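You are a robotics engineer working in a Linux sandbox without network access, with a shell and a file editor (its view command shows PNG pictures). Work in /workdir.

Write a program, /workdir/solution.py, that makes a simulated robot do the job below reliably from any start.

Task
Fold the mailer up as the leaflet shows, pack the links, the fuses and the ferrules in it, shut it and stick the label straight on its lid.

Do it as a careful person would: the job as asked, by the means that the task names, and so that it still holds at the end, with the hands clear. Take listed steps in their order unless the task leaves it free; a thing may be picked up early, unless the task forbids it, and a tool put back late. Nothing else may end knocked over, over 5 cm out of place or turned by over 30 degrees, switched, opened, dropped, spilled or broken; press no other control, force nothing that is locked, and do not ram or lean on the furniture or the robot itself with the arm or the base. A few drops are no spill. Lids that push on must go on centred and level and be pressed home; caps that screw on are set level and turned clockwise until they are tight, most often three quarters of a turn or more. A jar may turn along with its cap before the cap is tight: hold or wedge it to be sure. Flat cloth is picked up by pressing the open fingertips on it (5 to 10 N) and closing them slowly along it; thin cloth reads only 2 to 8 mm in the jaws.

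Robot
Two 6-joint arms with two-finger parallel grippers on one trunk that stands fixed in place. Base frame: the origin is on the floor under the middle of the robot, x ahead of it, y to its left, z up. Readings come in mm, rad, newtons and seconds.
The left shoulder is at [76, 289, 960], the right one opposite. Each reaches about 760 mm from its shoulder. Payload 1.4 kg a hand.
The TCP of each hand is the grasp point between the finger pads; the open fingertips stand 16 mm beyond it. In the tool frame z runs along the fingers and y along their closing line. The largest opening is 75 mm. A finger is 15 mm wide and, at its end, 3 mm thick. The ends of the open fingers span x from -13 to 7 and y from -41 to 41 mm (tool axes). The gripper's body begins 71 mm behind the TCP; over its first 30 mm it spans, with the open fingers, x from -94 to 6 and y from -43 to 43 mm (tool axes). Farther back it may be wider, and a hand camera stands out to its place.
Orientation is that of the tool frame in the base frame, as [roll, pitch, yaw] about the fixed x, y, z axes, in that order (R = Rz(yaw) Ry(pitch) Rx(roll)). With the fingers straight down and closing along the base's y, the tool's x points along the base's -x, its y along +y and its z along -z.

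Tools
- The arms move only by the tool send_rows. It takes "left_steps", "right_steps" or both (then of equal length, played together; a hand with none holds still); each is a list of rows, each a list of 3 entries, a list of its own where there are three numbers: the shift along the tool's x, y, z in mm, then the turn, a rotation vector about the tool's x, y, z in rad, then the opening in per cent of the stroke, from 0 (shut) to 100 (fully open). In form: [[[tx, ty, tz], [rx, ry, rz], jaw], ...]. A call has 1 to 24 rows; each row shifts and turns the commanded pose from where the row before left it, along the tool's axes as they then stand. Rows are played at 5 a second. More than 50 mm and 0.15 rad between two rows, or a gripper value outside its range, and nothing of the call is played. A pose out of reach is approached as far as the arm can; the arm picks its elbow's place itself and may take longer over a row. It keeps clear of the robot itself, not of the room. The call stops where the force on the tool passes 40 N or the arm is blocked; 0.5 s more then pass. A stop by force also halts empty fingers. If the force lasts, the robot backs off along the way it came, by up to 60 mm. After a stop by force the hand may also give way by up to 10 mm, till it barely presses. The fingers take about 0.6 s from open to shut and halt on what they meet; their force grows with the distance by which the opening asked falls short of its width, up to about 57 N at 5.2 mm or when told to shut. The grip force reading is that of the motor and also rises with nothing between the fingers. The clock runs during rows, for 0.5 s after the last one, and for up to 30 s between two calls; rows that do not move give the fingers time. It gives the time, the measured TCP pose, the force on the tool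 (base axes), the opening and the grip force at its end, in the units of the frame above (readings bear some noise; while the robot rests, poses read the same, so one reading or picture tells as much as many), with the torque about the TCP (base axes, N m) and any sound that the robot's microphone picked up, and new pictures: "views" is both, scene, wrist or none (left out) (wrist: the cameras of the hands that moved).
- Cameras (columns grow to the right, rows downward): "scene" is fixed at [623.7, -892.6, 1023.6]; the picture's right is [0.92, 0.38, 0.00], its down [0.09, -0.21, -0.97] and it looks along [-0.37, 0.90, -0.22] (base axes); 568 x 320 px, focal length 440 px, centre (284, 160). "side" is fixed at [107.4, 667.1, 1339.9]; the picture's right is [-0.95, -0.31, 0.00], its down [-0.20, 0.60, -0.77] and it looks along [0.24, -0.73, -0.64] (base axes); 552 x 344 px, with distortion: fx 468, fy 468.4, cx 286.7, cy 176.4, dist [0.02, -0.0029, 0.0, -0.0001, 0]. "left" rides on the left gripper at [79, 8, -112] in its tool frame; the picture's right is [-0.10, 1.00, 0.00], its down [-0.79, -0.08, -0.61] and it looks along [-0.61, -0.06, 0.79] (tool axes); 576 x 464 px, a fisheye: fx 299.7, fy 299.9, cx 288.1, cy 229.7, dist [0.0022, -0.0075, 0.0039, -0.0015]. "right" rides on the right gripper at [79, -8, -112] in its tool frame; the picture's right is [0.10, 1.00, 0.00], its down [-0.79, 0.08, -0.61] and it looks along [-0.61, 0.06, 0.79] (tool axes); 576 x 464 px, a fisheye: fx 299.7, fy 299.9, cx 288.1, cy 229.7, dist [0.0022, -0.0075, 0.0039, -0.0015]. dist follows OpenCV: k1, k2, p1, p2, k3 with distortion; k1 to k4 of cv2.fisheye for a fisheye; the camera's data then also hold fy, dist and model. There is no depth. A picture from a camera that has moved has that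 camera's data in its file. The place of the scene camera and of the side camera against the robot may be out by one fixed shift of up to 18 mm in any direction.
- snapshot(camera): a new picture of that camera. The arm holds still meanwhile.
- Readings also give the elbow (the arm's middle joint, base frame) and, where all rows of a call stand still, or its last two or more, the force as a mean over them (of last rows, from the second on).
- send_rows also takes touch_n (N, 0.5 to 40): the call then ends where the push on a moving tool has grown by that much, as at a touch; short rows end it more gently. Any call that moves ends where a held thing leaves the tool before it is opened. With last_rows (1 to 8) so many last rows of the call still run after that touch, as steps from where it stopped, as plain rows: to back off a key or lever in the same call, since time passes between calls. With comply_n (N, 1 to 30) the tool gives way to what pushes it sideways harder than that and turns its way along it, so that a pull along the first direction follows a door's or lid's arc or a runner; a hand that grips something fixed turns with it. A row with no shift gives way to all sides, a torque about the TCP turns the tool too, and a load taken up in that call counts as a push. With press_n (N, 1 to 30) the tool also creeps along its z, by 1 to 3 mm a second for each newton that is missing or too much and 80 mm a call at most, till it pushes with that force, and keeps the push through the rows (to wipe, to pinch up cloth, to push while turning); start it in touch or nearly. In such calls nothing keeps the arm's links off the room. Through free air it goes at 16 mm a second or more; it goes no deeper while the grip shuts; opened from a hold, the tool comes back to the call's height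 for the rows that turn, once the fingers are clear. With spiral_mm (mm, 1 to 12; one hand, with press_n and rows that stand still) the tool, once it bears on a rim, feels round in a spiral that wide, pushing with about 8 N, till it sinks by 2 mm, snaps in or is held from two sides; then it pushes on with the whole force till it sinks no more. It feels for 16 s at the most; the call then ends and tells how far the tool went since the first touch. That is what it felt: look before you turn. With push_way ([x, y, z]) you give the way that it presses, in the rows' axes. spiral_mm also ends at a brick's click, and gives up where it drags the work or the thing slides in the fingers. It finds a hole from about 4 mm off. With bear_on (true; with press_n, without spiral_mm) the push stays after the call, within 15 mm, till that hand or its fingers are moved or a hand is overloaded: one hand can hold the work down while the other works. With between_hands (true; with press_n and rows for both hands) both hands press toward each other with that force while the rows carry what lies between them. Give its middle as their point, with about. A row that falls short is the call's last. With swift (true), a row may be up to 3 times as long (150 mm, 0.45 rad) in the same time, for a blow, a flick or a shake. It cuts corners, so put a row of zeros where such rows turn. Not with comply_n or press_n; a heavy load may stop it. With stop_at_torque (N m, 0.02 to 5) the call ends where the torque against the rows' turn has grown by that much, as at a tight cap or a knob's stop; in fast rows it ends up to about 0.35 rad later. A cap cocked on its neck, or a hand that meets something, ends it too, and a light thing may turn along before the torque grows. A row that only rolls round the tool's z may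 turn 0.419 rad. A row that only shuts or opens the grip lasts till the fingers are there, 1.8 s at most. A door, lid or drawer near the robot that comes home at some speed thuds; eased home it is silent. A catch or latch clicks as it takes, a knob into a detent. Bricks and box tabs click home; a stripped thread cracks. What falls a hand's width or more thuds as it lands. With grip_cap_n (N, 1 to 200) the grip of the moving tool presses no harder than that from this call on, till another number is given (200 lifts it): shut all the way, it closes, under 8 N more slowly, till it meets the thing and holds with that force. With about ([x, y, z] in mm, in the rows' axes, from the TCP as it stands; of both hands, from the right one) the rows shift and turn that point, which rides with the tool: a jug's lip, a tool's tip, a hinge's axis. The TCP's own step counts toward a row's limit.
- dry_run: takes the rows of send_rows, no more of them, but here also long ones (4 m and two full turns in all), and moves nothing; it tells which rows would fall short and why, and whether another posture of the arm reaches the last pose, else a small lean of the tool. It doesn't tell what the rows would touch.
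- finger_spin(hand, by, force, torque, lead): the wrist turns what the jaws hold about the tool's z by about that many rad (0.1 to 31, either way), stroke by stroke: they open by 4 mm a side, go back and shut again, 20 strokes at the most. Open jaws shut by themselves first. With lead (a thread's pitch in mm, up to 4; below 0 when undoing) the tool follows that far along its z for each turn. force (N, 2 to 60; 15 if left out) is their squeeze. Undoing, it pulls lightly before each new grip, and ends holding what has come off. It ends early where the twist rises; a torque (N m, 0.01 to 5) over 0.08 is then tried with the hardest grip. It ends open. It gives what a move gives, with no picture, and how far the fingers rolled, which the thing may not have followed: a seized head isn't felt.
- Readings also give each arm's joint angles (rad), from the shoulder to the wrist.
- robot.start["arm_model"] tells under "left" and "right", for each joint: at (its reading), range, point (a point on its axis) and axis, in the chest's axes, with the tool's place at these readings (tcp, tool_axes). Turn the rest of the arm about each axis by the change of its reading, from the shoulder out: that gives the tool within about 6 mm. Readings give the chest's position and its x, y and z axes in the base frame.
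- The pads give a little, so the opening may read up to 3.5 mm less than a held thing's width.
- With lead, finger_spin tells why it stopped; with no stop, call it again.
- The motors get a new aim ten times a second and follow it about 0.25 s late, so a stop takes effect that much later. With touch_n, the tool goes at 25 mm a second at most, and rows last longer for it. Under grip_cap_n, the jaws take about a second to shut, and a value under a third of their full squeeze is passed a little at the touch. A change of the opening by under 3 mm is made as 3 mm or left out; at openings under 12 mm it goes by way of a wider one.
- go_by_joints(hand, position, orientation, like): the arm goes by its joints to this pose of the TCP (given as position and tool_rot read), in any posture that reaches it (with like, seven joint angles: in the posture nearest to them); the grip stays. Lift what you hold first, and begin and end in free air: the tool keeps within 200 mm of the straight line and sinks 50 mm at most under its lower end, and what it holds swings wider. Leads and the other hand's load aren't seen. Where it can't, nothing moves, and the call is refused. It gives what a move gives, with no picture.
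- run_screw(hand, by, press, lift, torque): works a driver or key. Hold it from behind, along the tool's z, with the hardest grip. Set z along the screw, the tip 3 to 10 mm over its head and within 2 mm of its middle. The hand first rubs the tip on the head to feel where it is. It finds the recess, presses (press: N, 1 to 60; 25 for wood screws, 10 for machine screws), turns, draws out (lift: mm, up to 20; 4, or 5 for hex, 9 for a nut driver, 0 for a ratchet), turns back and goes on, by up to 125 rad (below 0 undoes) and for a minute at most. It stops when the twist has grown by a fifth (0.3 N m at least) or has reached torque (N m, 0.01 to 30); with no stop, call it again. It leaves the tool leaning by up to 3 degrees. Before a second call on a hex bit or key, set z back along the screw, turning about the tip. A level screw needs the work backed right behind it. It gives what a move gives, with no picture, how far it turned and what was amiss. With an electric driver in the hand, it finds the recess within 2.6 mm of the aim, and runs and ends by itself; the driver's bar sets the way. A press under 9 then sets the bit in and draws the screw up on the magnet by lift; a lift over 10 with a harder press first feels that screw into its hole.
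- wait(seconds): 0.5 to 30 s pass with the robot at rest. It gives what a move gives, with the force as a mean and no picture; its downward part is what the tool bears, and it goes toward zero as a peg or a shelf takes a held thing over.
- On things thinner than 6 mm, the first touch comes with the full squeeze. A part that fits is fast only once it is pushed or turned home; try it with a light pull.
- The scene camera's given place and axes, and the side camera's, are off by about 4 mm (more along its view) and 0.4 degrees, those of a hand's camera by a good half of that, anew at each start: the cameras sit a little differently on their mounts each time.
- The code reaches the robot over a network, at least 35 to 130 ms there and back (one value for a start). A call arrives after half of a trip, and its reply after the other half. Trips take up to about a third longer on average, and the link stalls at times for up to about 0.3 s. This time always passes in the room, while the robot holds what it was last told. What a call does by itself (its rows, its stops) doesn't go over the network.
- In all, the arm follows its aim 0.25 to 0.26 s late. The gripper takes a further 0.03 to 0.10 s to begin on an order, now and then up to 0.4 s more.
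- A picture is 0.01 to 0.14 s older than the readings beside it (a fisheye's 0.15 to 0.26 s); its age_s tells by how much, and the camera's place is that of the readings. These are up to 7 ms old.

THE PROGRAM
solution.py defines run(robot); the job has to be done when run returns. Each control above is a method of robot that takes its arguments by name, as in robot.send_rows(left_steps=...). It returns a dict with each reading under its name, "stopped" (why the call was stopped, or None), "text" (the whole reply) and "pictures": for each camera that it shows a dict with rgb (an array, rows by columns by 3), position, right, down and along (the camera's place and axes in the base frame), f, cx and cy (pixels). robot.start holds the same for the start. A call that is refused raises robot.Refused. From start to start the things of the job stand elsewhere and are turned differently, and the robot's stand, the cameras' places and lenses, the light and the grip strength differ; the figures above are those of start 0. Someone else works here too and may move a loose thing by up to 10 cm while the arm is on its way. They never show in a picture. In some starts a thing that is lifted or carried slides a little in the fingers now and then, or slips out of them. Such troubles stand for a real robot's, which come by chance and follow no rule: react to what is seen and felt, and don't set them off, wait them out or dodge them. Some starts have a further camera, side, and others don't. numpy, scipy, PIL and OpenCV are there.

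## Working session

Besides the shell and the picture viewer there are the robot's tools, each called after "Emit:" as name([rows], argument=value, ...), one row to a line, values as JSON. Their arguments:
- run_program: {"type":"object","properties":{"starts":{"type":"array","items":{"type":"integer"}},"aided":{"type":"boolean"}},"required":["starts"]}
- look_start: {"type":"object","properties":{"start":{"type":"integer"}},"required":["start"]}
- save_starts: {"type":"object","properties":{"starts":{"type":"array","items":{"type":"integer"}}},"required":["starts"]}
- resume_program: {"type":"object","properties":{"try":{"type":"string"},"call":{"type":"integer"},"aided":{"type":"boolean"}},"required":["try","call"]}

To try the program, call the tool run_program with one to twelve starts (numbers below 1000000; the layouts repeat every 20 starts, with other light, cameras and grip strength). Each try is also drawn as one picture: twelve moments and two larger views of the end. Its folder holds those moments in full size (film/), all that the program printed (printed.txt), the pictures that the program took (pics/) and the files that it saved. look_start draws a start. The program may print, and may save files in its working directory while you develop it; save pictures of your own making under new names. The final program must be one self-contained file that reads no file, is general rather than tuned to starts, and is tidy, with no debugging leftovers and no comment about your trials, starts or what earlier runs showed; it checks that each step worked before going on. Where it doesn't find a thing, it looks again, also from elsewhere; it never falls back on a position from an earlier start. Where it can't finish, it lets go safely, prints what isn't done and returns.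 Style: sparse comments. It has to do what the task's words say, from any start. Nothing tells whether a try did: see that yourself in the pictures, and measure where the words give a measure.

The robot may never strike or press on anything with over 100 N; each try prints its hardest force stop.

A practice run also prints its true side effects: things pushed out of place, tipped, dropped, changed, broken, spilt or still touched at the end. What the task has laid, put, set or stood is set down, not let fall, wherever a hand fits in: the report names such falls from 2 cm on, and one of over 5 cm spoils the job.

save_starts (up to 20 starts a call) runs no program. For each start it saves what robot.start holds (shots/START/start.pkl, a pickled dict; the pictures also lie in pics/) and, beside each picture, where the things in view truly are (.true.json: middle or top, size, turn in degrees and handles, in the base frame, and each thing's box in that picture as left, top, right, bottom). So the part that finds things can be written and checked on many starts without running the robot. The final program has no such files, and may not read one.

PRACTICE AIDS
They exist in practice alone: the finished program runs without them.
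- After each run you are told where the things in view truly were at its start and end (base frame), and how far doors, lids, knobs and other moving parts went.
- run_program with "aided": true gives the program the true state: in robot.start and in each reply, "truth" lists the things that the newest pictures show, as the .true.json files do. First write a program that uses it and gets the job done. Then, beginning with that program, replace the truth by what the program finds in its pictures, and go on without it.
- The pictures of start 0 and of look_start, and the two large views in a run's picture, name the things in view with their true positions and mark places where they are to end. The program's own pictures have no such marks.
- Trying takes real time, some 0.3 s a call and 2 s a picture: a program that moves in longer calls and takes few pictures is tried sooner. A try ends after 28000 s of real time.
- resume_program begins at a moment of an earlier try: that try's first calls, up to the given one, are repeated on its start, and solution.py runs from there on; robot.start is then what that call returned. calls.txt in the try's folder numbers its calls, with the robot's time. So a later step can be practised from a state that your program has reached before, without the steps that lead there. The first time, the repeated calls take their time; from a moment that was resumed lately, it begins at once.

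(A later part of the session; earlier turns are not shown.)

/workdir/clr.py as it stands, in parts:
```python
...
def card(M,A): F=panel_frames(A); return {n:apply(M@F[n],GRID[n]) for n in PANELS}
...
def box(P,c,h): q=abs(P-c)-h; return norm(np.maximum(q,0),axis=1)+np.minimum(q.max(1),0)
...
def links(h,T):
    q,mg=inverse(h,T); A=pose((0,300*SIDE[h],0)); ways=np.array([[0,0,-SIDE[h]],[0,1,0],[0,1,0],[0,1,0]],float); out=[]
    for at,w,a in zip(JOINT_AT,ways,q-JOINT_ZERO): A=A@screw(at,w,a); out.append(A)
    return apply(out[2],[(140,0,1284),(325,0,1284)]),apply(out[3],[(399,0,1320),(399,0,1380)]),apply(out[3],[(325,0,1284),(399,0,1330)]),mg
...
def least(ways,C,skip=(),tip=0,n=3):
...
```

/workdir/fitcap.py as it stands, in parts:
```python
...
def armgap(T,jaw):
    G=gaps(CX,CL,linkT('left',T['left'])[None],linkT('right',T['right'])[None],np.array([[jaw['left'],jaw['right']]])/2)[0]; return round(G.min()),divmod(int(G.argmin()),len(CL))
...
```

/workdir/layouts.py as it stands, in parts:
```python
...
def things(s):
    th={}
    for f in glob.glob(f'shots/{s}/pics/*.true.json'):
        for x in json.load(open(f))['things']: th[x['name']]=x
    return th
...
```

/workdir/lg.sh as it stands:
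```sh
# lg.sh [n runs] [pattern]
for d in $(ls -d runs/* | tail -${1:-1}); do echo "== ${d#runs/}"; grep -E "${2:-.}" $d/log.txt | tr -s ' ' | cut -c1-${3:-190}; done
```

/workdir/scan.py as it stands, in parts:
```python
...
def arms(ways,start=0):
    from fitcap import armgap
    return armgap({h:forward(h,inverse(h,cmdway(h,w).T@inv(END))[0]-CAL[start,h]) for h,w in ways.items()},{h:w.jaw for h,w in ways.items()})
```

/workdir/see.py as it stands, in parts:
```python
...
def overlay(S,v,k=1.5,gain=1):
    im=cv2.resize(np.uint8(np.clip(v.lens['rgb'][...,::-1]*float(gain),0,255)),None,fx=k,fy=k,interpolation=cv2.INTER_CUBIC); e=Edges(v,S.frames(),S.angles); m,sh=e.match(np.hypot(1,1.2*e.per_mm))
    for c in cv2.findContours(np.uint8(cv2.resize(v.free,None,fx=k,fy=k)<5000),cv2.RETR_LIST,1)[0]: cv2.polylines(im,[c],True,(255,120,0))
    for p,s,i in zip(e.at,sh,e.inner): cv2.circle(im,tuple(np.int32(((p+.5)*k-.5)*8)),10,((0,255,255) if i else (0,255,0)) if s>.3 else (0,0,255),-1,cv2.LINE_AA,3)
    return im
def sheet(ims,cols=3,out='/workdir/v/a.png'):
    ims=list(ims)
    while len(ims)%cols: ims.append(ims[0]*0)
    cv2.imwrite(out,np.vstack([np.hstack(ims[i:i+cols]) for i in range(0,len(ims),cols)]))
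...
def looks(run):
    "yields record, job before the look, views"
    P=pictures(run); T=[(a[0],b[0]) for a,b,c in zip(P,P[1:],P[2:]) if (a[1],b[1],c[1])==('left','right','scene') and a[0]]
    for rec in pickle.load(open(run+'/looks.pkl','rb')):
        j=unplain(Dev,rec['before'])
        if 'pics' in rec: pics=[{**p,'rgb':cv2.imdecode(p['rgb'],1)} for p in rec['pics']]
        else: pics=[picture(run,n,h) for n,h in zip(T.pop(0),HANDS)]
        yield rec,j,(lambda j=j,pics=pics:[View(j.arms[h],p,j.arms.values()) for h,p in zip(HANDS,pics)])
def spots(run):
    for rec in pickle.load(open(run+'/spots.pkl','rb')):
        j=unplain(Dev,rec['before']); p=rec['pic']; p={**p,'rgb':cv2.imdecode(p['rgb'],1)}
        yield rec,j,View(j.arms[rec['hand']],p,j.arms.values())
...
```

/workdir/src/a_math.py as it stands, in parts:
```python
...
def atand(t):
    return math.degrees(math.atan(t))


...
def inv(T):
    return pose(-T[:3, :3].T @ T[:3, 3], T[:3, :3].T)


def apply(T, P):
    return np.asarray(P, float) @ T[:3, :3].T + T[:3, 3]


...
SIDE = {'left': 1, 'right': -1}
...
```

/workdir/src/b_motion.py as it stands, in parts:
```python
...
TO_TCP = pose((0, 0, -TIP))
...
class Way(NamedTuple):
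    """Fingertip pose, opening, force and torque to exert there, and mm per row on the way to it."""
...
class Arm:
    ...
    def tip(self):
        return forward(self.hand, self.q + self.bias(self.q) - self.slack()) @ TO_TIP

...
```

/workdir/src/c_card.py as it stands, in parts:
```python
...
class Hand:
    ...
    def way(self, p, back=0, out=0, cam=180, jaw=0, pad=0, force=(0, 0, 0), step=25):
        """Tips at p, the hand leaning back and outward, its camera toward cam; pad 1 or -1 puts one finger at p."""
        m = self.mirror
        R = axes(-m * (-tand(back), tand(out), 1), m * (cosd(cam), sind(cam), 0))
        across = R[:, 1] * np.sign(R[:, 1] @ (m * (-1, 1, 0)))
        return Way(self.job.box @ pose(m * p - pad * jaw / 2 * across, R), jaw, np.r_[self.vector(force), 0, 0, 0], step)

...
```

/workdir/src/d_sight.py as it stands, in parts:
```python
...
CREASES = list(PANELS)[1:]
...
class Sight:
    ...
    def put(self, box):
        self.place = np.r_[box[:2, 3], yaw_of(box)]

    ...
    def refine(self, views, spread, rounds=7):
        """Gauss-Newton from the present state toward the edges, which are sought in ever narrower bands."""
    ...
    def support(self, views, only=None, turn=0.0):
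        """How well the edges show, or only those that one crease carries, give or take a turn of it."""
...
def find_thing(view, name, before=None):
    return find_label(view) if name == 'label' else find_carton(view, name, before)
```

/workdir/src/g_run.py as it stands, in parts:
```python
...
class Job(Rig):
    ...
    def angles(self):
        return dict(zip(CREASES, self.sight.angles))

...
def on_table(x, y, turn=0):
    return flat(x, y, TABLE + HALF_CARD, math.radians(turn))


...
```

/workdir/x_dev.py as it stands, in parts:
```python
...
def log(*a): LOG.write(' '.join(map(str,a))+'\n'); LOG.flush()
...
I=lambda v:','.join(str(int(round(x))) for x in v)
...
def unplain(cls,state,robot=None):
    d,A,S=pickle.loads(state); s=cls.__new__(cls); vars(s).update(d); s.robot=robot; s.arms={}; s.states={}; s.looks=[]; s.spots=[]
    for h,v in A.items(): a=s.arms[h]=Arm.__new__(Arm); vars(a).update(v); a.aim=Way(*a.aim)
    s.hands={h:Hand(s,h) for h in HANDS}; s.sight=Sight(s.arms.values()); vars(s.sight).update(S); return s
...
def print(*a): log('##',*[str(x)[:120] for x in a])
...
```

```bash
cd /workdir; cat > t2.py <<'EOF'
from see import *
for run in sorted(glob.glob('runs/112*')):
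    T=pickle.load(open(run+'/looks.pkl','rb'))[0]['true']; out=[]
    for k,(rec,j,v) in enumerate(spots(run)):
        if k>3: break
        for n in ('fuses','ferrules'):
            pl,sc=find_thing(v,n,j.things[n]); out.append(n[:2]+('None' if pl is None else I(pl[:3,3]-apply(j.gauge,T[n]['centre']))+f'({sc:.2f})'))
    print(run,*out)
EOF
./r t2.py; ./lg.sh 4 | grep -A70 start22 | tail -5;  grep -n "" runs/112_start22/log.txt | sed -n '/grip_lid/,$p' | cut -c1-200
```

```text
runs/112_start22 fu6,-5,0(0.74) fe-1,-5,0(0.59) fu4,-5,0(0.69) fe-3,1,0(0.45) fu7,-5,0(0.76) fe1,-5,0(0.68) fu7,-5,0(0.76) fe1,-5,0(0.65)
runs/112_start28 fu6,1,0(0.73) fe7,0,0(0.68) fu9,-1,0(0.61) fe14,-3,0(0.48) fu6,0,0(0.67) fe8,-1,0(0.66) fu6,-1,0(0.73) fe7,0,0(0.69)
runs/112_start29 fu-1,4,0(0.71) fe1,5,0(0.66) fu-6,4,0(0.64) fe-4,9,0(0.51) fu-4,3,0(0.70) fe-3,5,0(0.58) fu-2,3,0(0.72) fe0,3,0(0.66)
runs/112_start37 fu-1,-8,0(0.70) fe0,-5,0(0.54) fu-1,-9,0(0.53) fe10,-14,0(0.23) fu-2,-7,0(0.70) fe-1,-4,0(0.54) fu1,-7,0(0.67) fe5,-6,0(0.35)
 264 spot links -7,-4,0,-1 
 266 spot links -8,15,0,0 
 268 spot links -7,-3,0,0 
 270 spot links -7,-4,0,0 
 272 spot links -12,-5,0,-1 
93:341 grip_lid l t=593
94: 344 look | e1,-2,-1
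95:347 fold_tuck r t=601
96: 354 look box386,5,-4,0 tuck=61 Lwing=7 | e2,-2,-1 tuck+0(15)
97:355 fold_wing r t=614
98: 362 look box377,14,-13,0 Lwing=16 Rwing=33 | e-1,-2,-1 FIT0.21 Lwing-14 Rwing-1(40)
99:## Trying again: the mailer was moved
100:363 withdraw l t=637
101:364 withdraw r t=642
102: 367 look Lwing=9 | e0,-2,-1 lid+111(6)? tuck+4(5)? Lwing-5(6) Rwing-25(1)
103:370 grip_front_wall r t=654
104: 373 look | e0,-2,-1 FIT0.29 lid+110 Lwing-5 Rwing-26
105:376 slide r t=662
106: 379 look box389,-5,1,0 fuses@-5,16,26,-13,0 | e-1,-2,-2 FIT0.19 lid+110 Lwing-5 Rwing-25
107:383 grip_lid l t=673
108: 386 look | e1,-2,0 FIT0.16 Rwing-25
109:  ! 388 stopped in row 5 (left hand): the force on the tool passed its limit at 47 N (the readings are from after the 
110:## Trying again: stopped in row 5 (left hand): the force on the tool passed its limit at 47 N (the readings are from after the stop); the
111:388 withdraw l t=678
112:389 withdraw r t=682
113: 392 look | e0,-2,-1 lid+106(52)? tuck+44(1)? Lwing-3(6) Rwing+53(2)
114:394 grip_front_wall r t=690
115: 397 look | e0,-1,-1 FIT0.25 lid+105 tuck+44 Rwing+52
116:400 fold_wing l t=699
117: 407 look Lwing=85 | e-3,-1,0 FIT0.11 lid+107 Lwing-2(1) Rwing+51
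118: 414 look Lwing=90 | e-3,0,0 FIT0.10 lid+107 Lwing-10(2) Rwing+50
119: 421 look | e-3,0,0 FIT0.10 lid+108 Lwing-9(1) Rwing+49
120:## Trying again: the left lid wing stands at 80 degrees
121:422 withdraw l t=754
122:423 withdraw r t=759
123: 427 look box385,-28,2,0 links@9,2,10,0,0 fuses@9,4,26,0,0 ferrules@9,4,42,0,0 | e-1,-3,0 lid+92(52)? tuck+54(2) Lwing-3(0) Rwing+54(1)
124:430 grip_front_wall r t=772
125: 433 look | e0,-2,0 FIT0.22 lid+91 tuck+54 Rwing+54
126:436 slide r t=782
127: 439 look box388,0,0,0 | e-1,-2,0 FIT0.22 lid+91 Rwing+54
128:443 shut_lid r t=793
129: 446 look box405,79,15,0 links@9,-1,10,1,0 fuses@8,0,26,1,0 ferrules@9,0,42,0,0 | e0,-3,0 Rwing+54
130:## Trying again: the mailer was moved
131:447 withdraw l t=796
132:448 withdraw r t=799
133: 451 look | e-1,-2,0 lid+90(35)? tuck+26(2)? Lwing-7(1) Rwing+60(0)
134:452 shut_lid r t=803
135: 455 look box407,138,32,0 Rwing=54 | e-1,0,0 FIT0.23 Lwing-9 Rwing+39
136:## Trying again: the mailer was moved
137:456 withdraw l t=807
138:457 withdraw r t=811
139: 460 look box394,138,26,0 lid=11 Rwing=32 | e2,-2,-1 FIT0.23 lid+78(46)? tuck+27(7)? Lwing-71(1) Rwing+69(1)
140:461 shut_lid r t=815
141: 464 look lid=1 | e-2,2,0 FIT0.24 lid+89 Lwing-70 Rwing+70
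142: 472 look box338,241,37,0 tuck=52 Rwing=26 Rtop=92 Rinner=88 links@10,-4,10,2,0 ferrules@12,-1,42,1,0 label@109,60,74,-153,0 | e1,0,-1 FIT0.27 lid+89(44) tuck+37(35) Lwing-72 Rwing+76
143:## Trying again: the mailer was moved
144:473 withdraw l t=857
145:474 withdraw r t=862
146: 477 look | e0,1,-1 FIT0.22 lid+92(39)? tuck+35(16)? Lwing-73(0) Rwing+79(2)
147:478 shut_lid r t=865
148: 481 look box289,306,37,0 fuses@10,-3,26,2,0 | e48,-64,-1 FIT-0.51 tuck+35 Lwing-73 Rwing+79
149:482 TROUBLE lost sight of the mailer
```

```bash
cd /workdir; grep -hE "Rwing=|Lwing=" runs/10[1-9]*/log.txt runs/09*/log.txt | cut -c1-110 | tail -40
```

```text
 75 look back=105 LbackE=-14 RbackE=-19 Rwing=-7 | e-3,-3,0 back-0(38) LbackE+1(16)? RbackE+12(1)! Rwing+7!
 73 look back=155 LbackE=-26 RbackE=-26 Rwing=-4 | e-4,-1,-1 back-53(35)? LbackE+2(13)? RbackE+16(1)!
 75 look box370,0,7,0 back=97 LbackE=-26 RbackE=-27 Rwing=6 | e-4,-4,0 back+0(20) LbackE+1(12)? RbackE+14(2)! 
 77 look box328,-1,8,0 back=92 LbackE=-26 RbackE=-27 Rwing=-8 | e0,-2,0 back-1(62)? LbackE+1(15) RbackE+2(12) 
 100 look front=89 back=89 LfrontE=-18 RfrontE=-18 Rwing=-3 | e1,1,-1 front-1(93)? LfrontE+1(10) RfrontE+1(13)
 83 look back=90 LbackE=-19 RbackE=-21 Rwing=-3 | e-5,0,0 back-1(80)? LbackE+0(20) RbackE+1(19)
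 139 look back=83 Rwing=-4 | e5,2,0 back-0(113)
 191 look box381,7,-6,0 LbackE=138 Lwing=11 | e4,-4,1 LbackE-59(8)? Lwing-11!
  203 fold_ear l e3,-2,3 F2,-1,0 w0  Lwing=3
 89 look back=90 LbackE=-20 RbackE=-22 Rwing=-6 | e-3,1,1 back-1(74)? LbackE-0(18) RbackE+1(18) Rwing+5
 337 look box370,-1,-2,0 tuck=58 Lwing=4 links@6,-3,10,2,0 fuses@9,-1,26,-1,0 ferrules@7,-2,42,1,0 | e6,1,0 tu
 345 look Rwing=92 | e6,1,0 FIT0.25 Rwing-1(10)
 352 look Lwing=1 | e7,0,1 FIT0.26
 362 look box374,-4,-1,0 Lwing=92 links@6,-3,10,2,0 fuses@10,-1,26,-1,0 ferrules@7,-1,42,2,0 | e6,0,1 FIT0.27 
  381 spot label 1,5,0,0  box332,-19,26,0 lid=2 tuck=1 Lwing=2 links@11,-5,10,3,0 fuses@53,-231,16,-30,0 ferru
180 grip_lid l e-2,1,1 F0,1,2 box-2,0,0,0 Lwing=2
189 fold_wing r e-2,0,0 F-2,-3,2 Rwing=159
191 fold_wing r e-2,1,4 F0,1,-2 Rwing=95
199 fold_wing l e0,3,11 F-2,2,1 box1,7,-1,0 Lwing=148 links5,9,10,0,0
201 fold_wing l e-4,1,3 F-1,-1,-2 box1,7,-1,0 Lwing=88
180 grip_lid l e-2,1,1 F0,1,2 box-2,0,0,0 Lwing=2
188 fold_wing r e-2,0,0 F-3,-3,3 Rwing=158
190 fold_wing r e-1,1,4 F-1,3,-1 Rwing=94
198 fold_wing l e-1,5,7 F-2,3,2 box2,-3,0,0 lid=-3 Lwing=138 links6,0,10,1,0
200 fold_wing l e-4,2,3 F-1,-1,0 box2,-3,0,0 Lwing=82
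202 fold_wing l e8,1,17 F-3,1,1 lid=-4 Lwing=155
204 fold_wing l e1,0,-1 F1,-1,-1 lid=-1 Lwing=93
```

```bash
cd /workdir; cat > t2.py <<'EOF'
from see import *
c=CREASES.index('lid'); ims=[]
for run,ms in (('112_start22',(367,392,451,472,477)),('108_start6',range(360,999))):
    for rec,j,vs in looks('runs/'+run):
        if rec['m'] not in ms: continue
        V=vs(); S=j.sight; S.angles=rec['angles'].copy(); S.put(rec['box']); S.refine(V,np.r_[5,5,.03,np.full(len(CREASES),1.)]); a=S.angles[c]
        if len(ims)<2 or rec['m']==472 or (a>80 and len(ims)<6): ims+=[overlay(S,v,1) for v in V]
        A=[];B=[]
        for S.angles[c] in (0,20,40,60,70,80,91):
            A.append(S.support(V,c,1.5)[0]); B.append(S.support(V)[0])
        print(run,rec['m'],f'lid{a:.0f} only',I(A),'| all',I(B))
sheet(ims,2)
EOF
./r t2.py
```

```text
112_start22 367 lid-0 only 20,-53,-133,-201,-204,-148,-34 | all 201,116,44,-53,-62,-23,138
112_start22 392 lid-0 only 12,-59,-86,-161,-187,-150,-16 | all 172,95,78,-21,-48,-30,141
112_start22 451 lid1 only 21,-60,-96,-168,-180,-155,-18 | all 177,96,93,-6,-34,-22,141
112_start22 472 lid-1 only 58,-39,-90,-186,-163,-111,-44 | all 255,168,70,-75,-62,-15,90
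112_start22 477 lid-1 only 14,-43,-80,-165,-170,-121,-32 | all 99,46,25,-66,-93,-54,53
108_start6 362 lid-2 only 73,-58,-49,-48,-49,-65,-19 | all 149,23,55,41,35,9,57
108_start6 369 lid-1 only 53,-82,-91,-172,-157,-131,-5 | all 142,25,43,-67,-61,-56,71
108_start6 377 lid90 only -114,-129,-163,-176,-134,-1,95 | all 14,-24,-69,-91,-58,70,250
108_start6 400 lid91 only -74,-90,-201,-200,-184,-53,96 | all 93,105,-19,-58,-54,53,308
```

View /workdir/v/a.png

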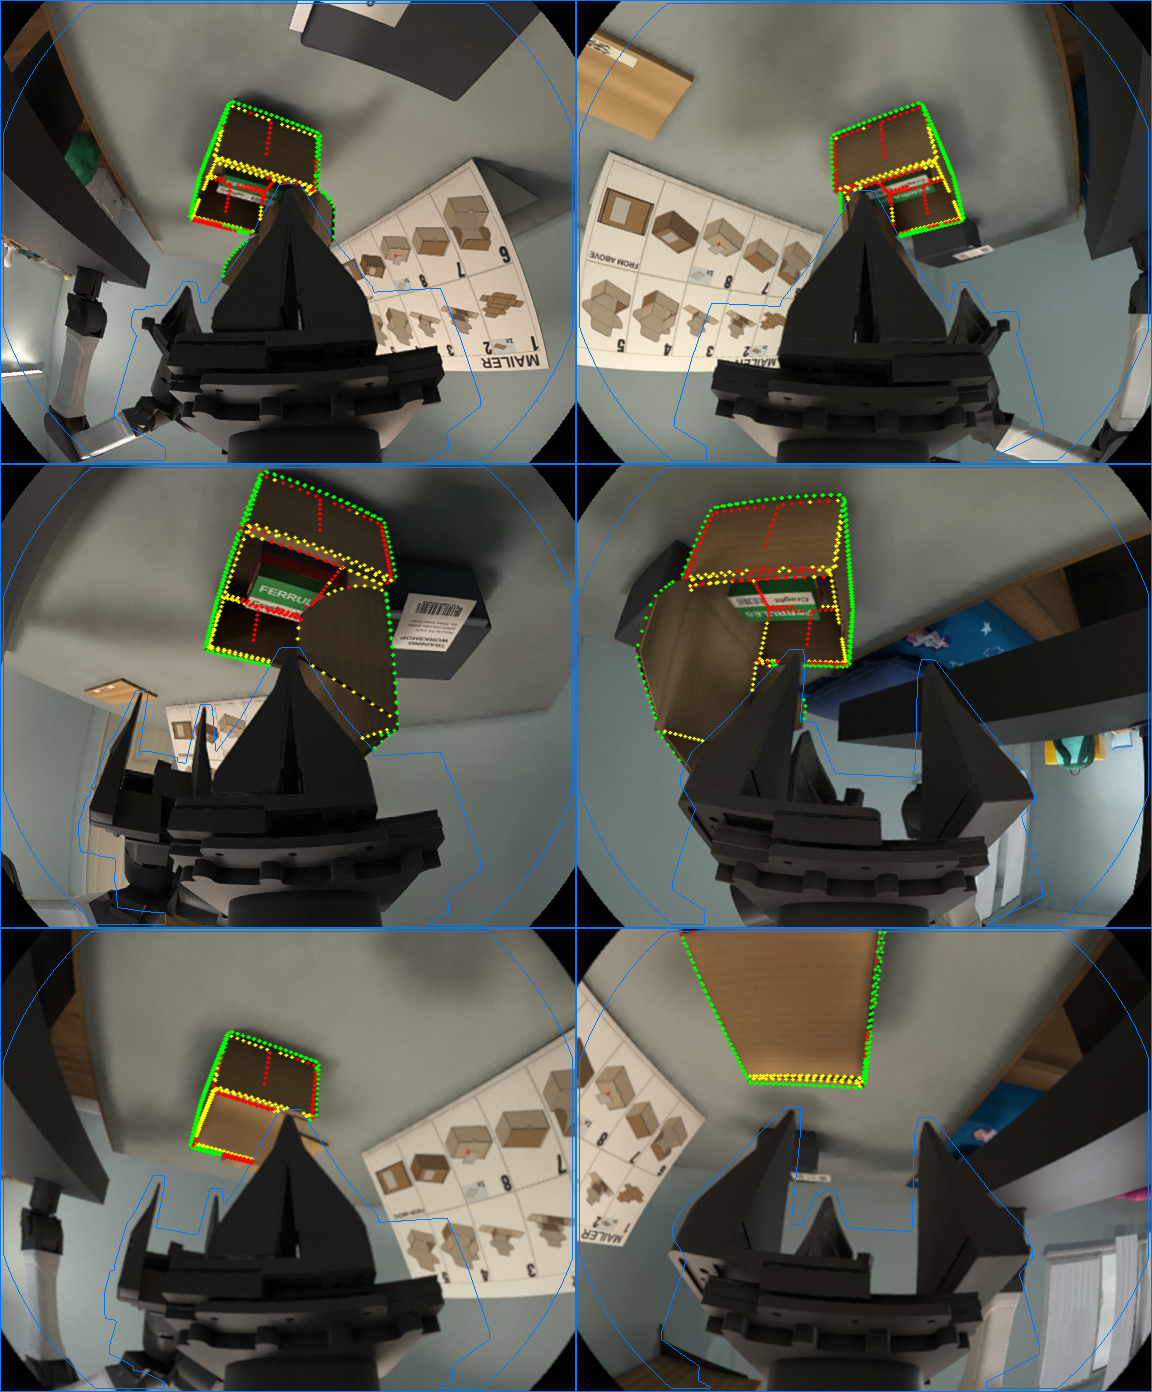

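```bash
cd /workdir; grep -n -B12 -A6 "leant" runs/112_start29/log.txt | cut -c1-220; grep -l leant runs/10*/log.txt runs/11*/log.txt; cat runs/112_start29/printed.txt | tail -5; grep -n "leant" -r runs/112_start29/*.txt | cut -c1-300; cat clr.py; cat dry.py
```

```text
44-191 slide r t=362
45- 194 look box369,-138,-1,1 | e0,1,0
46-197 fold_ear l 1 False t=370
47- 204 look LbackE=92 | e-1,0,1 LbackE-2(11)
48-205 fold_ear l -1 False t=392
49- 211 look LfrontE=99 | e1,0,0 LfrontE-8(6)
50-213 stand_side l t=418
51- 221 look Linner=25 | e0,1,-1 LfrontE-5 Linner-3(27)
52- 227 look Louter=87 Ltop=10 Linner=47 | e0,1,-1 Louter-1(55) Linner-0(23)
53-228 roll_side l t=443
54-  ! 230 stopped in row 17 (left hand): the held thing left the tool; the commanded pose is now the measured one
55-232 latch_side l t=455
56:  ! 233 the left forearm leant on something, up to 11 N
57-  ! 233 heard: click
58:  ! 234 the left forearm leant on something, up to 9 N
59- 238 look box368,-141,-1,0 back=89 LfrontE=90 Louter=90 Ltop=94 Linner=85 | e1,1,0
60-239 slide r t=469
61- 242 look box386,-1,-2,0 | e-1,0,0
62-246 lies_inside r links t=482
63- 249 look | e1,2,0
64-250 pack r links t=485
runs/112_start29/log.txt
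runs/112_start29/log.txt:56:  ! 233 the left forearm leant on something, up to 11 N
runs/112_start29/log.txt:58:  ! 234 the left forearm leant on something, up to 9 N
# design aid: clearances of ways against the card. from clr import *; g=rig(); ...
import glob,sys,pickle
exec(''.join(open(f).read() for f in sorted(glob.glob('/workdir/src/[a-c]_*.py'))))
np.set_printoptions(precision=1,suppress=True,linewidth=170)
FP=np.array([(0,2,-3.5),(16,4.5,-13),(30,7,-22),(50,15,-38),(68,23,-62),(76,23.5,-94),(87,23.5,-94)])
def _grid(P,st=5):
    P=np.array(P,float); G=np.stack(np.meshgrid(np.arange(P[:,0].min(),P[:,0].max(),st),np.arange(P[:,1].min(),P[:,1].max(),st)),-1).reshape(-1,2)
    G=G[[cv2.pointPolygonTest(np.float32(P),tuple(map(float,p)),False)>0 for p in G]]
    Ed=np.vstack([np.linspace(a,b,int(norm(a-b)/2)+2) for a,b in zip(P,np.roll(P,1,0))]); G=np.vstack([G.reshape(-1,2),Ed]); return np.c_[G,np.zeros(len(G))]
GRID={n:_grid(p.outline) for n,p in PANELS.items()}
def ang(**A):
    o={}
    for k,v in A.items():
        for n in PANELS:
            if k.replace('_',' ') in n and not(k=='lid' and n!='lid'): o[n]=v
    return o
BOXED=dict(wall=90,ear=90)
def card(M,A): F=panel_frames(A); return {n:apply(M@F[n],GRID[n]) for n in PANELS}
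def seg(P,a,b): t=np.clip((P-a)@(b-a)/((b-a)@(b-a)),0,1); return norm(P-a-t[:,None]*(b-a),axis=1)
def box(P,c,h): q=abs(P-c)-h; return norm(np.maximum(q,0),axis=1)+np.minimum(q.max(1),0)
def cyl(P,a,b,r):
    e=unit(b-a); t=(P-a)@e; q=np.c_[norm(P-a-t[:,None]*e,axis=1)-r,abs(t-norm(b-a)/2)-norm(b-a)/2]; return norm(np.maximum(q,0),axis=1)+np.minimum(q.max(1),0)
def links(h,T):
    q,mg=inverse(h,T); A=pose((0,300*SIDE[h],0)); ways=np.array([[0,0,-SIDE[h]],[0,1,0],[0,1,0],[0,1,0]],float); out=[]
    for at,w,a in zip(JOINT_AT,ways,q-JOINT_ZERO): A=A@screw(at,w,a); out.append(A)
    return apply(out[2],[(140,0,1284),(325,0,1284)]),apply(out[3],[(399,0,1320),(399,0,1380)]),apply(out[3],[(325,0,1284),(399,0,1330)]),mg
def sdf(h,w,P,tip=0):
    T=w.T@TO_TCP; Q=apply(inv(T),P); d=16-Q[:,2]; y=abs(Q[:,1])-w.jaw/2; fo,mo,li,mg=links(h,T); A=np.array
    q=np.c_[np.maximum(tip-d,d-87),np.maximum(Q[:,0]-6,(np.interp(d,FP[:,0],FP[:,2])-Q[:,0])*.75),np.maximum(-y,(y-np.interp(d,FP[:,0],FP[:,1]))*.95)]
    return {'finger':norm(np.maximum(q,0),axis=1)+np.minimum(q.max(1),0),'palm':np.minimum(box(Q,(-44,0,-82),(50,42,11)),box(Q,(-82,0,-84),(12,62,10))),'neck':cyl(Q,A([-44,0,-90.]),A([-44,0,-190.]),29),
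      'camera':np.minimum(box(Q,(84,8*SIDE[h],-118),(12,12,12)),seg(Q,A([-20,0,-118.]),A([79,8*SIDE[h],-118.]))-4),'motor':np.minimum(cyl(P,*mo,30),seg(P,*li)-28),'fore':seg(P,*fo)-30}
def skin(h,w):
    T=w.T@TO_TCP; fo,mo,li,mg=links(h,T); j=w.jaw/2
    P=[(x,s*(j+t),16-d) for d,t,x0 in FP for x in (x0,(x0+6)/2,6) for s in (1,-1)]+[(x,y,z) for x in (-94,-44,6) for y in (-42,0,42) for z in (-71,-93)]+[(-94,y,-84) for y in (-62,62)]+[(84+a,8*SIDE[h]+b,-118+c) for a in (-12,12) for b in (-12,12) for c in (-12,12)]
    B=np.vstack([apply(T,[(-44,0,z) for z in range(-110,-171,-20)]),np.linspace(mo[0],mo[0]+(mo[1]-mo[0])*.7,3),np.linspace(*li,3)]); F=np.linspace(*fo,8)
    return np.vstack([apply(T,P),B,F]),np.r_[np.zeros(len(P)),np.full(len(B)+len(F),30)],mg
def sh(n): return n.replace('left ','L').replace('right ','R').replace(' wall','').replace('lid w','w').replace(' flap','')
def cmd(h,w):
    q=inverse(h,w.T@TO_TCP)[0]; _,P,A=chain(h,q); return forward(h,q+(np.cross(A,w.T[:3,3]-P)@w.load[:3]+A@w.load[3:])/STIFFNESS)
def least(ways,C,skip=(),tip=0,n=3):
    o=[]; names=[k for k in C if not any(s in k for s in skip)]; P=np.vstack([C[k] for k in names]); who=np.repeat(names,[len(C[k]) for k in names])
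    for h,w in ways.items():
        for k,v in sdf(h,w,P,tip).items(): i=v.argmin(); o.append((v[i]-1.4,h[0].upper()+k+'/'+sh(who[i])))
        Q,rad,mg=skin(h,w); o+=[(mg*200,h[0]+'joint'),((box(Q,(72,0,825),(100,400,35))-rad)[:-8].min()-12,h[0]+'slab'),((Q[:,2]-rad)[18:].min()-720,h[0]+'table')]
    if len(ways)>1:
        from fitcap import armgap
        o.append((armgap({h:cmd(h,w) for h,w in ways.items()},{h:w.jaw for h,w in ways.items()})[0]-15,'arms'))
    o=[(round(a),b) for a,b in sorted(o)]; return o[0] if n==1 else ' '.join(f'{b}:{a}' for a,b in o[:n])
class G:
    def __init__(s,x=372,y=0,yaw=0,**A):
        s.box=flat(x,y,721.4,math.radians(yaw)); s.angles={n:0 for n in PANELS}|ang(**A); s.heard='click'; s.skip=(); s.quiet=0
        s.arms={h:Arm(h,{h+'_position':(322,300*SIDE[h],938),h+'_tool_rot':(math.pi,0,math.pi),h+'_gripper_width':0,h+'_force':(0,0,0)}) for h in HANDS}; s.hands={h:Hand(s,h) for h in HANDS}
    def aim(s,h): return s.arms[h].aim
    def wait(s,t): pass
    def look(s,*a): pass
    def need(s,n,lo,hi=0): return max(s.angles[n],lo)
    def move(s,paths,*a,**k):
        C=card(s.box,s.angles)
        for h,W in paths.items():
            for w in W:
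                s.arms[h].aim=w
                if not s.quiet: print('  ',least({k:a.aim for k,a in s.arms.items()},C,s.skip))
        if not s.quiet: print('-')
def draw(ways,C,out='v/a.png',views=((0,2),(1,2),(1,0)),at=(400,0,830),k=1.1,size=400):
    ims=[]
    for a,b in views:
        im=np.full((size,size,3),255,np.uint8); f=lambda P:np.int32(np.c_[size/2+(P[:,a]-at[a])*k*(1 if a==0 else -1),size/2-(P[:,b]-at[b])*k])
        for n,P in C.items():
            for p in f(P): cv2.circle(im,tuple(map(int,p)),0,(40,110,170))
        for h,w in ways:
            Q,rad,_=skin(h,w); c=(200,0,0) if h==LEFT else (0,0,200)
            for i in (0,1): cv2.polylines(im,[cv2.convexHull(f(Q[i:18:2]))]+[cv2.convexHull(f(Q[12+i:42:2]))],True,c)
            cv2.polylines(im,[cv2.convexHull(f(Q[42:62])),cv2.convexHull(f(Q[62:70]))],True,c)
            for p in f(Q[70:]): cv2.circle(im,tuple(map(int,p)),int(30*k),c)
        ims.append(im)
    cv2.imwrite(out,np.hstack(ims))
# dry.py [starts]: whole job on a fake robot; worst clearances per step against feeder, cartons, leaflet, slab, arms, joints
from see import *
import clr
from fitcap import armgap
STEPS='survey drag slide take_ear crease_walls raise_back_wall raise_front_wall grip_front_wall fold_ear trim_back_wall stand_side roll_side latch_side pack inside grip_lid fold_tuck fold_wing shut_lid peel_label lay_label label_in_hand label_on_lid'.split()
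import itertools; flip=itertools.cycle((False,True))
def inside(hand,name): hand.reach(over_box(hand)); return next(flip)
sys.modules['see'].lies_inside=inside
fl=itertools.cycle((1,)); sys.modules['see'].find_label=lambda v,near:(near,next(fl)); sys.modules['see'].print=lambda *a:0
class Fake(Job):
    def __init__(s,k):
        st=pickle.load(open(f'shots/{k}/start.pkl','rb')); s.arms={h:Arm(h,st) for h in HANDS}; s.hands={h:Hand(s,h) for h in HANDS}; s.sight=Sight(s.arms.values()); s.sight.place[0]=350
        T=s.T=truth(k); s.things={n:flat(*T[n]['centre'],math.radians((T[n]['yaw']+90*(n=='label')+90)%180-90)) for n in THINGS}; s.worst={}; s.rows=0; s.last=None
        s.m=np.r_[T['mailer']['centre'][:2],math.radians(T['mailer']['yaw']+90)]
    heard=property(lambda s:'click',lambda s,v:0)
    def attempt(s,step,parts,*a): step(s,*a)
    def spot(s,n,h,*a): return s.things[n]
    label_laid=False
    seen={LEFT:0,RIGHT:0}
    def wait(s,t): s.rows+=t*5
    def survey(s):
        s.views=lambda *a:[]; s.sight.shift=lambda *a:setattr(s.sight,'place',s.m.copy()); s.sight.refine=s.sight.settle=lambda *a:0; keep=dict(s.things)
        sys.modules['see'].find_thing=lambda v,n:(keep[n],1); s.views=lambda *a:[0]; Job.survey(s)
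    def look(s,expected=None,slid=6,**k):
        for n,a in (expected or {}).items(): s.sight.angles[CREASES.index(n)]=a
        if slid==15: g=sys._getframe(1).f_locals['goal']; s.sight.put(g)
    def move(s,paths,*a,**k):
        f=sys._getframe(1); names=[]
        while f: names.append(f.f_code.co_name); f=f.f_back
        step=next((n for n in names if n in STEPS),names[2]); plan={h:s.arms[h].expand(w) for h,w in paths.items()}; n=max(map(len,plan.values())); s.rows+=n+3
        for i in range(n):
            for h,W in plan.items(): a=s.arms[h]; a.aim=W[min(i,len(W)-1)]; a.q=a.joints(a.aim)[0]; a.width=46 if step=='pack' else a.aim.jaw
            if i%2 and i<n-1: continue
            o={}
            for h in plan:
                w=s.arms[h].aim; Q,rad,mg=clr.skin(h,w); H=h[0].upper(); Qc,_,_=clr.skin(h,w.but(T=clr.cmd(h,w)@TO_TIP))
                o[H+'joint']=mg*200; o[H+'slab']=(clr.box(Qc,(72,0,825),(100,400,35))-rad)[:-8].min()-5
                o[H+'feeder']=(clr.box(apply(inv(s.things['label']),Q),(45,0,-38),(60,59,37.5))-rad)[18*(step=='peel_label'):].min()
                if step!='pack': o[H+'carton']=min((clr.box(apply(inv(s.things[n]),Q),(0,0,-4),(45,30,12))-rad).min() for n in COLOURS)
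                foot=max(s.m[0]+360,598); o[H+'leaf']=np.where(abs(Q[:,1]-s.m[1])<260,(foot-Q[:,0])*cosd(29)+(Q[:,2]-720)*sind(29)-rad,99).min()
            o['arms']=armgap({h:clr.cmd(h,a.aim) for h,a in s.arms.items()},{h:a.aim.jaw for h,a in s.arms.items()})[0]-10
            for kk,v in o.items(): s.worst[step,kk]=min(s.worst.get((step,kk),99),v)
if __name__=='__main__':
    R={}
    for k in map(int,sys.argv[1:] or range(20)):
        g=Fake(k); m=sys.modules['see']; whole(g)
        for key,v in g.worst.items():
            if v<8: R.setdefault(key,[]).append((round(v),k))
    print('seconds',g.rows/5)
    for key,v in R.items(): v.sort(); print(*key,len(v),' '.join(f'{a}@{b}' for a,b in v[:5]))
```

```bash
cd /workdir; cat > t2.py <<'EOF'
from see import *
import clr
for run,ks in (('112_start29',(231,232,233,234)),):
    S=pickle.load(open(f'runs/{run}/states.pkl','rb'))
    for k in ks:
        j=unplain(Dev,S[k]); 
        for h,a in j.arms.items():
            T=a.tip()@TO_TCP; fo,mo,li,mg=clr.links(h,T); print(k,h,'tip',I(a.tip()[:3,3]),'fore',I(fo[0]),I(fo[1]),'motor',I(mo[0]),I(mo[1]),'q',np.round(a.q,2).tolist())
        W={h:Way(a.tip(),a.width) for h,a in j.arms.items()}
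        print(clr.least(W,clr.card(j.box,j.angles),('left',),n=6))
EOF
./r t2.py; ls runs/112_start29 runs/112_start29/film; sed -n 228,238p runs/112_start29/calls.txt | cut -c1-200; python3 -c "
import json;d=json.load(open('/workdir/shots/9/pics/000_scene.true.json'))
for t in d['things']:
    if not t['name'].startswith('mailer '): print(t)
" | cut -c1-260
```

```text
runs/112_start29:
calls.txt
film
film.png
log.txt
looks.pkl
pics
printed.txt
solution.py
spots.pkl
states.pkl

runs/112_start29/film:
00_0s.png
01_32s.png
02_68s.png
03_129s.png
04_178s.png
05_258s.png
06_337s.png
07_388s.png
08_433s.png
09_486s.png
10_543s.png
11_596s.png
228 444.0 s snapshot
229 447.4 s send_rows
230 451.9 s send_rows
231 453.9 s send_rows
232 454.7 s send_rows
233 459.8 s send_rows
234 464.6 s send_rows
235 466.4 s send_rows
236 469.2 s send_rows
237 469.3 s snapshot
238 469.4 s snapshot
{'name': 'mailer', 'centre': [366.0, -40.0, 721.0], 'size': [166.0, 103.0, 3.0], 'yaw': -69.0, 'tilt': 0, 'foot_top_z': [720.0, 723.0], 'box': [198, 185, 279, 217]}
{'name': 'links', 'centre': [618.0, -279.0, 737.0], 'size': [76.0, 46.0, 16.0], 'yaw': -8.0, 'tilt': 0, 'foot_top_z': [729.0, 745.0], 'box': [371, 206, 418, 226]}
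{'name': 'fuses', 'centre': [607.0, -356.0, 737.0], 'size': [76.0, 46.0, 16.0], 'yaw': -8.0, 'tilt': 0, 'foot_top_z': [729.0, 745.0], 'box': [388, 222, 440, 244]}
{'name': 'ferrules', 'centre': [595.0, -434.0, 737.0], 'size': [76.0, 46.0, 16.0], 'yaw': -8.0, 'tilt': 0, 'foot_top_z': [729.0, 745.0], 'box': [409, 240, 467, 267]}
{'name': 'label', 'centre': [498.0, 264.0, 795.0], 'size': [55.0, 75.0, 0.0], 'yaw': -92.0, 'tilt': 0, 'foot_top_z': [795.0, 796.0], 'box': [240, 133, 269, 139]}Traceback (most recent call last):
  File "/workdir/t2.py", line 6, in <module>
    j=unplain(Dev,S[k]);
                  ~^^^
KeyError: 231
```

```bash
cd /workdir; sed -i 's/(231,232,233,234)/(232,233,234,235)/; s/        j=unplain/        if k not in S: continue\n        j=unplain/' t2.py; ./r t2.py
```

```text
232 left tip 392,-63,743 fore 224,53,1125 281,-34,973 motor 318,-89,924 347,-134,951 q [0.99, 0.81, 1.73, 0.12, 2.16, 0.8]
232 right tip 319,-174,768 fore 247,-279,1174 314,-272,1001 motor 357,-267,931 416,-261,937 q [0.1, 0.36, 2.41, 0.31, 0.78, -1.41]
Rfinger/front:-1 Lfinger/front:12 Lpalm/front:12 arms:13 Rmotor/tuck:27 Rpalm/Router:35
233 left tip 394,-53,737 fore 228,33,1111 290,-66,967 motor 320,-114,908 350,-162,927 q [1.02, 0.92, 1.54, 0.37, 2.28, 0.81]
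233 right tip 319,-174,767 fore 248,-279,1174 315,-272,1001 motor 357,-267,931 417,-261,937 q [0.1, 0.36, 2.4, 0.31, 0.78, -1.41]
arms:-20 Rfinger/front:-1 Lpalm/front:3 Lfinger/bottom:8 Rmotor/tuck:27 Lneck/front:31
234 left tip 397,-72,754 fore 224,58,1132 286,-33,983 motor 324,-89,936 353,-132,966 q [0.98, 0.79, 1.72, 0.12, 2.12, 0.82]
234 right tip 320,-174,768 fore 247,-279,1174 314,-272,1001 motor 357,-267,931 417,-261,937 q [0.1, 0.36, 2.41, 0.31, 0.78, -1.41]
Rfinger/front:-1 Lfinger/lid:11 Lpalm/lid:17 arms:23 Rmotor/tuck:27 Rpalm/Router:35
235 left tip 384,-67,835 fore 198,89,1185 274,-28,1064 motor 311,-85,1017 340,-129,1046 q [1.0, 0.58, 1.7, 0.36, 2.14, 0.84]
235 right tip 320,-174,768 fore 248,-279,1174 314,-272,1001 motor 357,-267,931 417,-261,937 q [0.1, 0.36, 2.41, 0.31, 0.78, -1.41]
Rfinger/front:-1 arms:12 Rmotor/tuck:27 Lpalm/tuck:29 Lfinger/lid:31 lslab:35
```

View /workdir/runs/112_start29/film/08_433s.png

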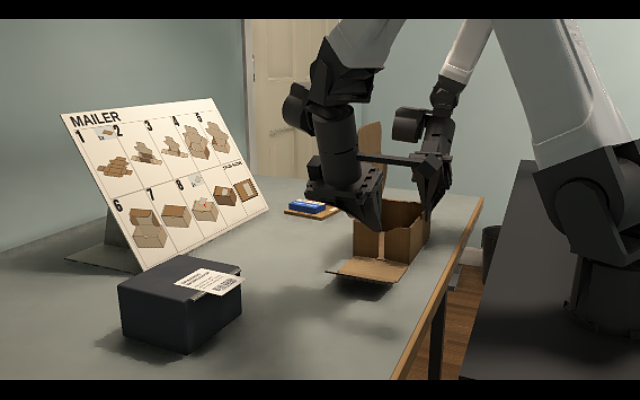

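```bash
cd /workdir; cat fitcap.py | head -40; cat > t2.py <<'EOF'
from see import *
import clr
from fitcap import armgap
for run in sorted(glob.glob('runs/112*')+glob.glob('runs/106*')):
    S=pickle.load(open(f'{run}/states.pkl','rb'))
    for l in open(run+'/log.txt'):
        if 'latch_side' in l:
            k=int(l.split()[0])+1; h={'l':LEFT,'r':RIGHT}[l.split()[2]]; j=unplain(Dev,S[k]); a=j.arms[h]
            rel=inv(j.box)@a.tip(); z=rel[:3,2]; print(run[5:],h,'y',I(j.box[1:2,3]),'roll %.0f'%atand(z[1]*SIDE[h]/-z[2]),'gap',round(armgap({n:b.tip()@TO_TCP for n,b in j.arms.items()},{n:b.width for n,b in j.arms.items()})[0]))
j=unplain(Dev,pickle.load(open('runs/112_start29/states.pkl','rb'))[233]); rel=inv(j.box)@j.arms[LEFT].tip()
for y,yaw,out,v,back in [(-138,0,48,32,0),(-100,0,48,32,0),(-60,0,48,32,0),(-20,0,48,32,0),(-138,-10,48,32,0),(-138,10,48,32,0),(-138,0,55,32,0),(-138,0,55,42,0),(-138,0,60,42,0),(-138,0,48,42,0)]:
    j.sight.put(on_table(369,y,yaw)); w=j.hands[RIGHT].way((-51.5,v,51),back,out,90,0)
    print(y,yaw,out,v,armgap({LEFT:j.box@rel@TO_TCP,RIGHT:w.T@TO_TCP},{LEFT:16,RIGHT:2}),clr.least({RIGHT:w},clr.card(j.box,j.angles),('front wall',)))
EOF
./r t2.py
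```

```text
exec(open('src/a_math.py').read()); import pickle
from scipy.optimize import least_squares
def linkT(h,T):
    q=inverse(h,T)[0]; s=SIDE[h]; ways=np.array([[0,0,-s],[0,1,0],[0,1,0],[0,1,0],[0,0,s],[-s,0,0]],float); A=pose((0,300*s,0)); out=[]
    for at,w,a in zip(JOINT_AT,ways,q-JOINT_ZERO): A=A@screw(at,w,a); out.append(A@np.diag([1,s,1,1]))
    out[5]=T@np.diag([1,s,1,1]); return np.array(out)
B=[b for b in pickle.load(open('st/bound.pkl','rb')) if b[2] and 'other' in b[4]]
TL=np.array([linkT('left',T if h=='left' else np.array(A)) for h,T,A,*_ in B]); TR=np.array([linkT('right',T if h=='right' else np.array(A)) for h,T,A,*_ in B]); J=np.array([b[3] for b in B])/2
def segd(p,q,a,b):
    u,v,w=q-p,b-a,p-a; d=lambda x,y:(x*y).sum(-1); A,Bb,C,Dd,E=d(u,u)+1e-6,d(u,v),d(v,v)+1e-6,d(u,w),d(v,w)
    s=np.clip((Bb*E-C*Dd)/(A*C-Bb*Bb+1e-6),0,1); t=np.clip((Bb*s+E)/C,0,1); s=np.clip((Bb*t-Dd)/A,0,1); return np.linalg.norm(w+s[...,None]*u-t[...,None]*v,axis=-1)
INIT=[(2,140,0,1284,325,0,1284,32),(2,80,0,1224,140,0,1284,35),(3,325,0,1284,399,0,1330,30),(3,399,0,1320,399,0,1365,33),(4,399,0,1284,434,0,1284,32),(5,-44,0,-90,-44,0,-150,30),(5,-44,-25,-85,-44,25,-85,25),(5,-80,-30,-82,-80,30,-82,15),(5,-8,-30,-82,-8,30,-82,15),(5,84,8,-118,20,4,-118,15),(6,0,3,10,-25,12,-55,10),(7,0,3,10,-25,12,-55,10)]
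def world(X,T,j,li):
    P=[]
    for x,l in zip(X,li):
        E=np.broadcast_to(x[:6].reshape(2,3),(len(T),2,3)).copy()
        if l>5: E[...,1]=(E[...,1]+j[:,None])*(1 if l==6 else -1)
        M=T[:,min(l,5)]; P.append(np.einsum('nij,nkj->nki',M[:,:3,:3],E)+M[:,None,:3,3])
    return np.stack(P,1)
def gaps(x,li,TL=TL,TR=TR,J=J):
    X=x.reshape(-1,7); A=world(X,TL,J[:,0],li)[:,:,None]; C=world(X,TR,J[:,1],li)[:,None]
    return (segd(A[...,0,:],A[...,1,:],C[...,0,:],C[...,1,:])-X[:,6,None]-X[:,6]).reshape(len(TL),-1)
def armgap(T,jaw):
    G=gaps(CX,CL,linkT('left',T['left'])[None],linkT('right',T['right'])[None],np.array([[jaw['left'],jaw['right']]])/2)[0]; return round(G.min()),divmod(int(G.argmin()),len(CL))
CX,CL=pickle.load(open('st/caps.pkl','rb'))
if __name__=='__main__':
    li=[i[0] for i in INIT]; x0=np.array([i[1:] for i in INIT],float).ravel(); x=x0
    for tau in (10,5,2,.7):
        f=lambda x:np.r_[(lambda G:(G*(w:=np.exp(-(G-G.min(1,keepdims=True))/tau))).sum(1)/w.sum(1))(gaps(x,li)),(x-x0)*.08]
        x=least_squares(f,x,loss='soft_l1',f_scale=3,max_nfev=14).x; print(np.percentile(gaps(x,li).min(1),[0,2,10,50,90,98,100]))
    print(np.c_[li,x.reshape(-1,7),np.bincount(np.ravel(np.divmod(gaps(x,li).argmin(1),len(li))),minlength=len(li))]); pickle.dump((x,li),open('st/caps.pkl','wb'))
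106_start3 right y 60 roll 11 gap 9
106_start3 left y 7 roll 10 gap 14
106_start6 right y 12 roll 13 gap 16
106_start6 left y 11 roll 12 gap 16
112_start22 right y -12 roll 12 gap 9Traceback (most recent call last):
  File "/workdir/t2.py", line 8, in <module>
    k=int(l.split()[0])+1; h={'l':LEFT,'r':RIGHT}[l.split()[2]]; j=unplain(Dev,S[k]); a=j.arms[h]
                                                                               ~^^^
KeyError: 234
```

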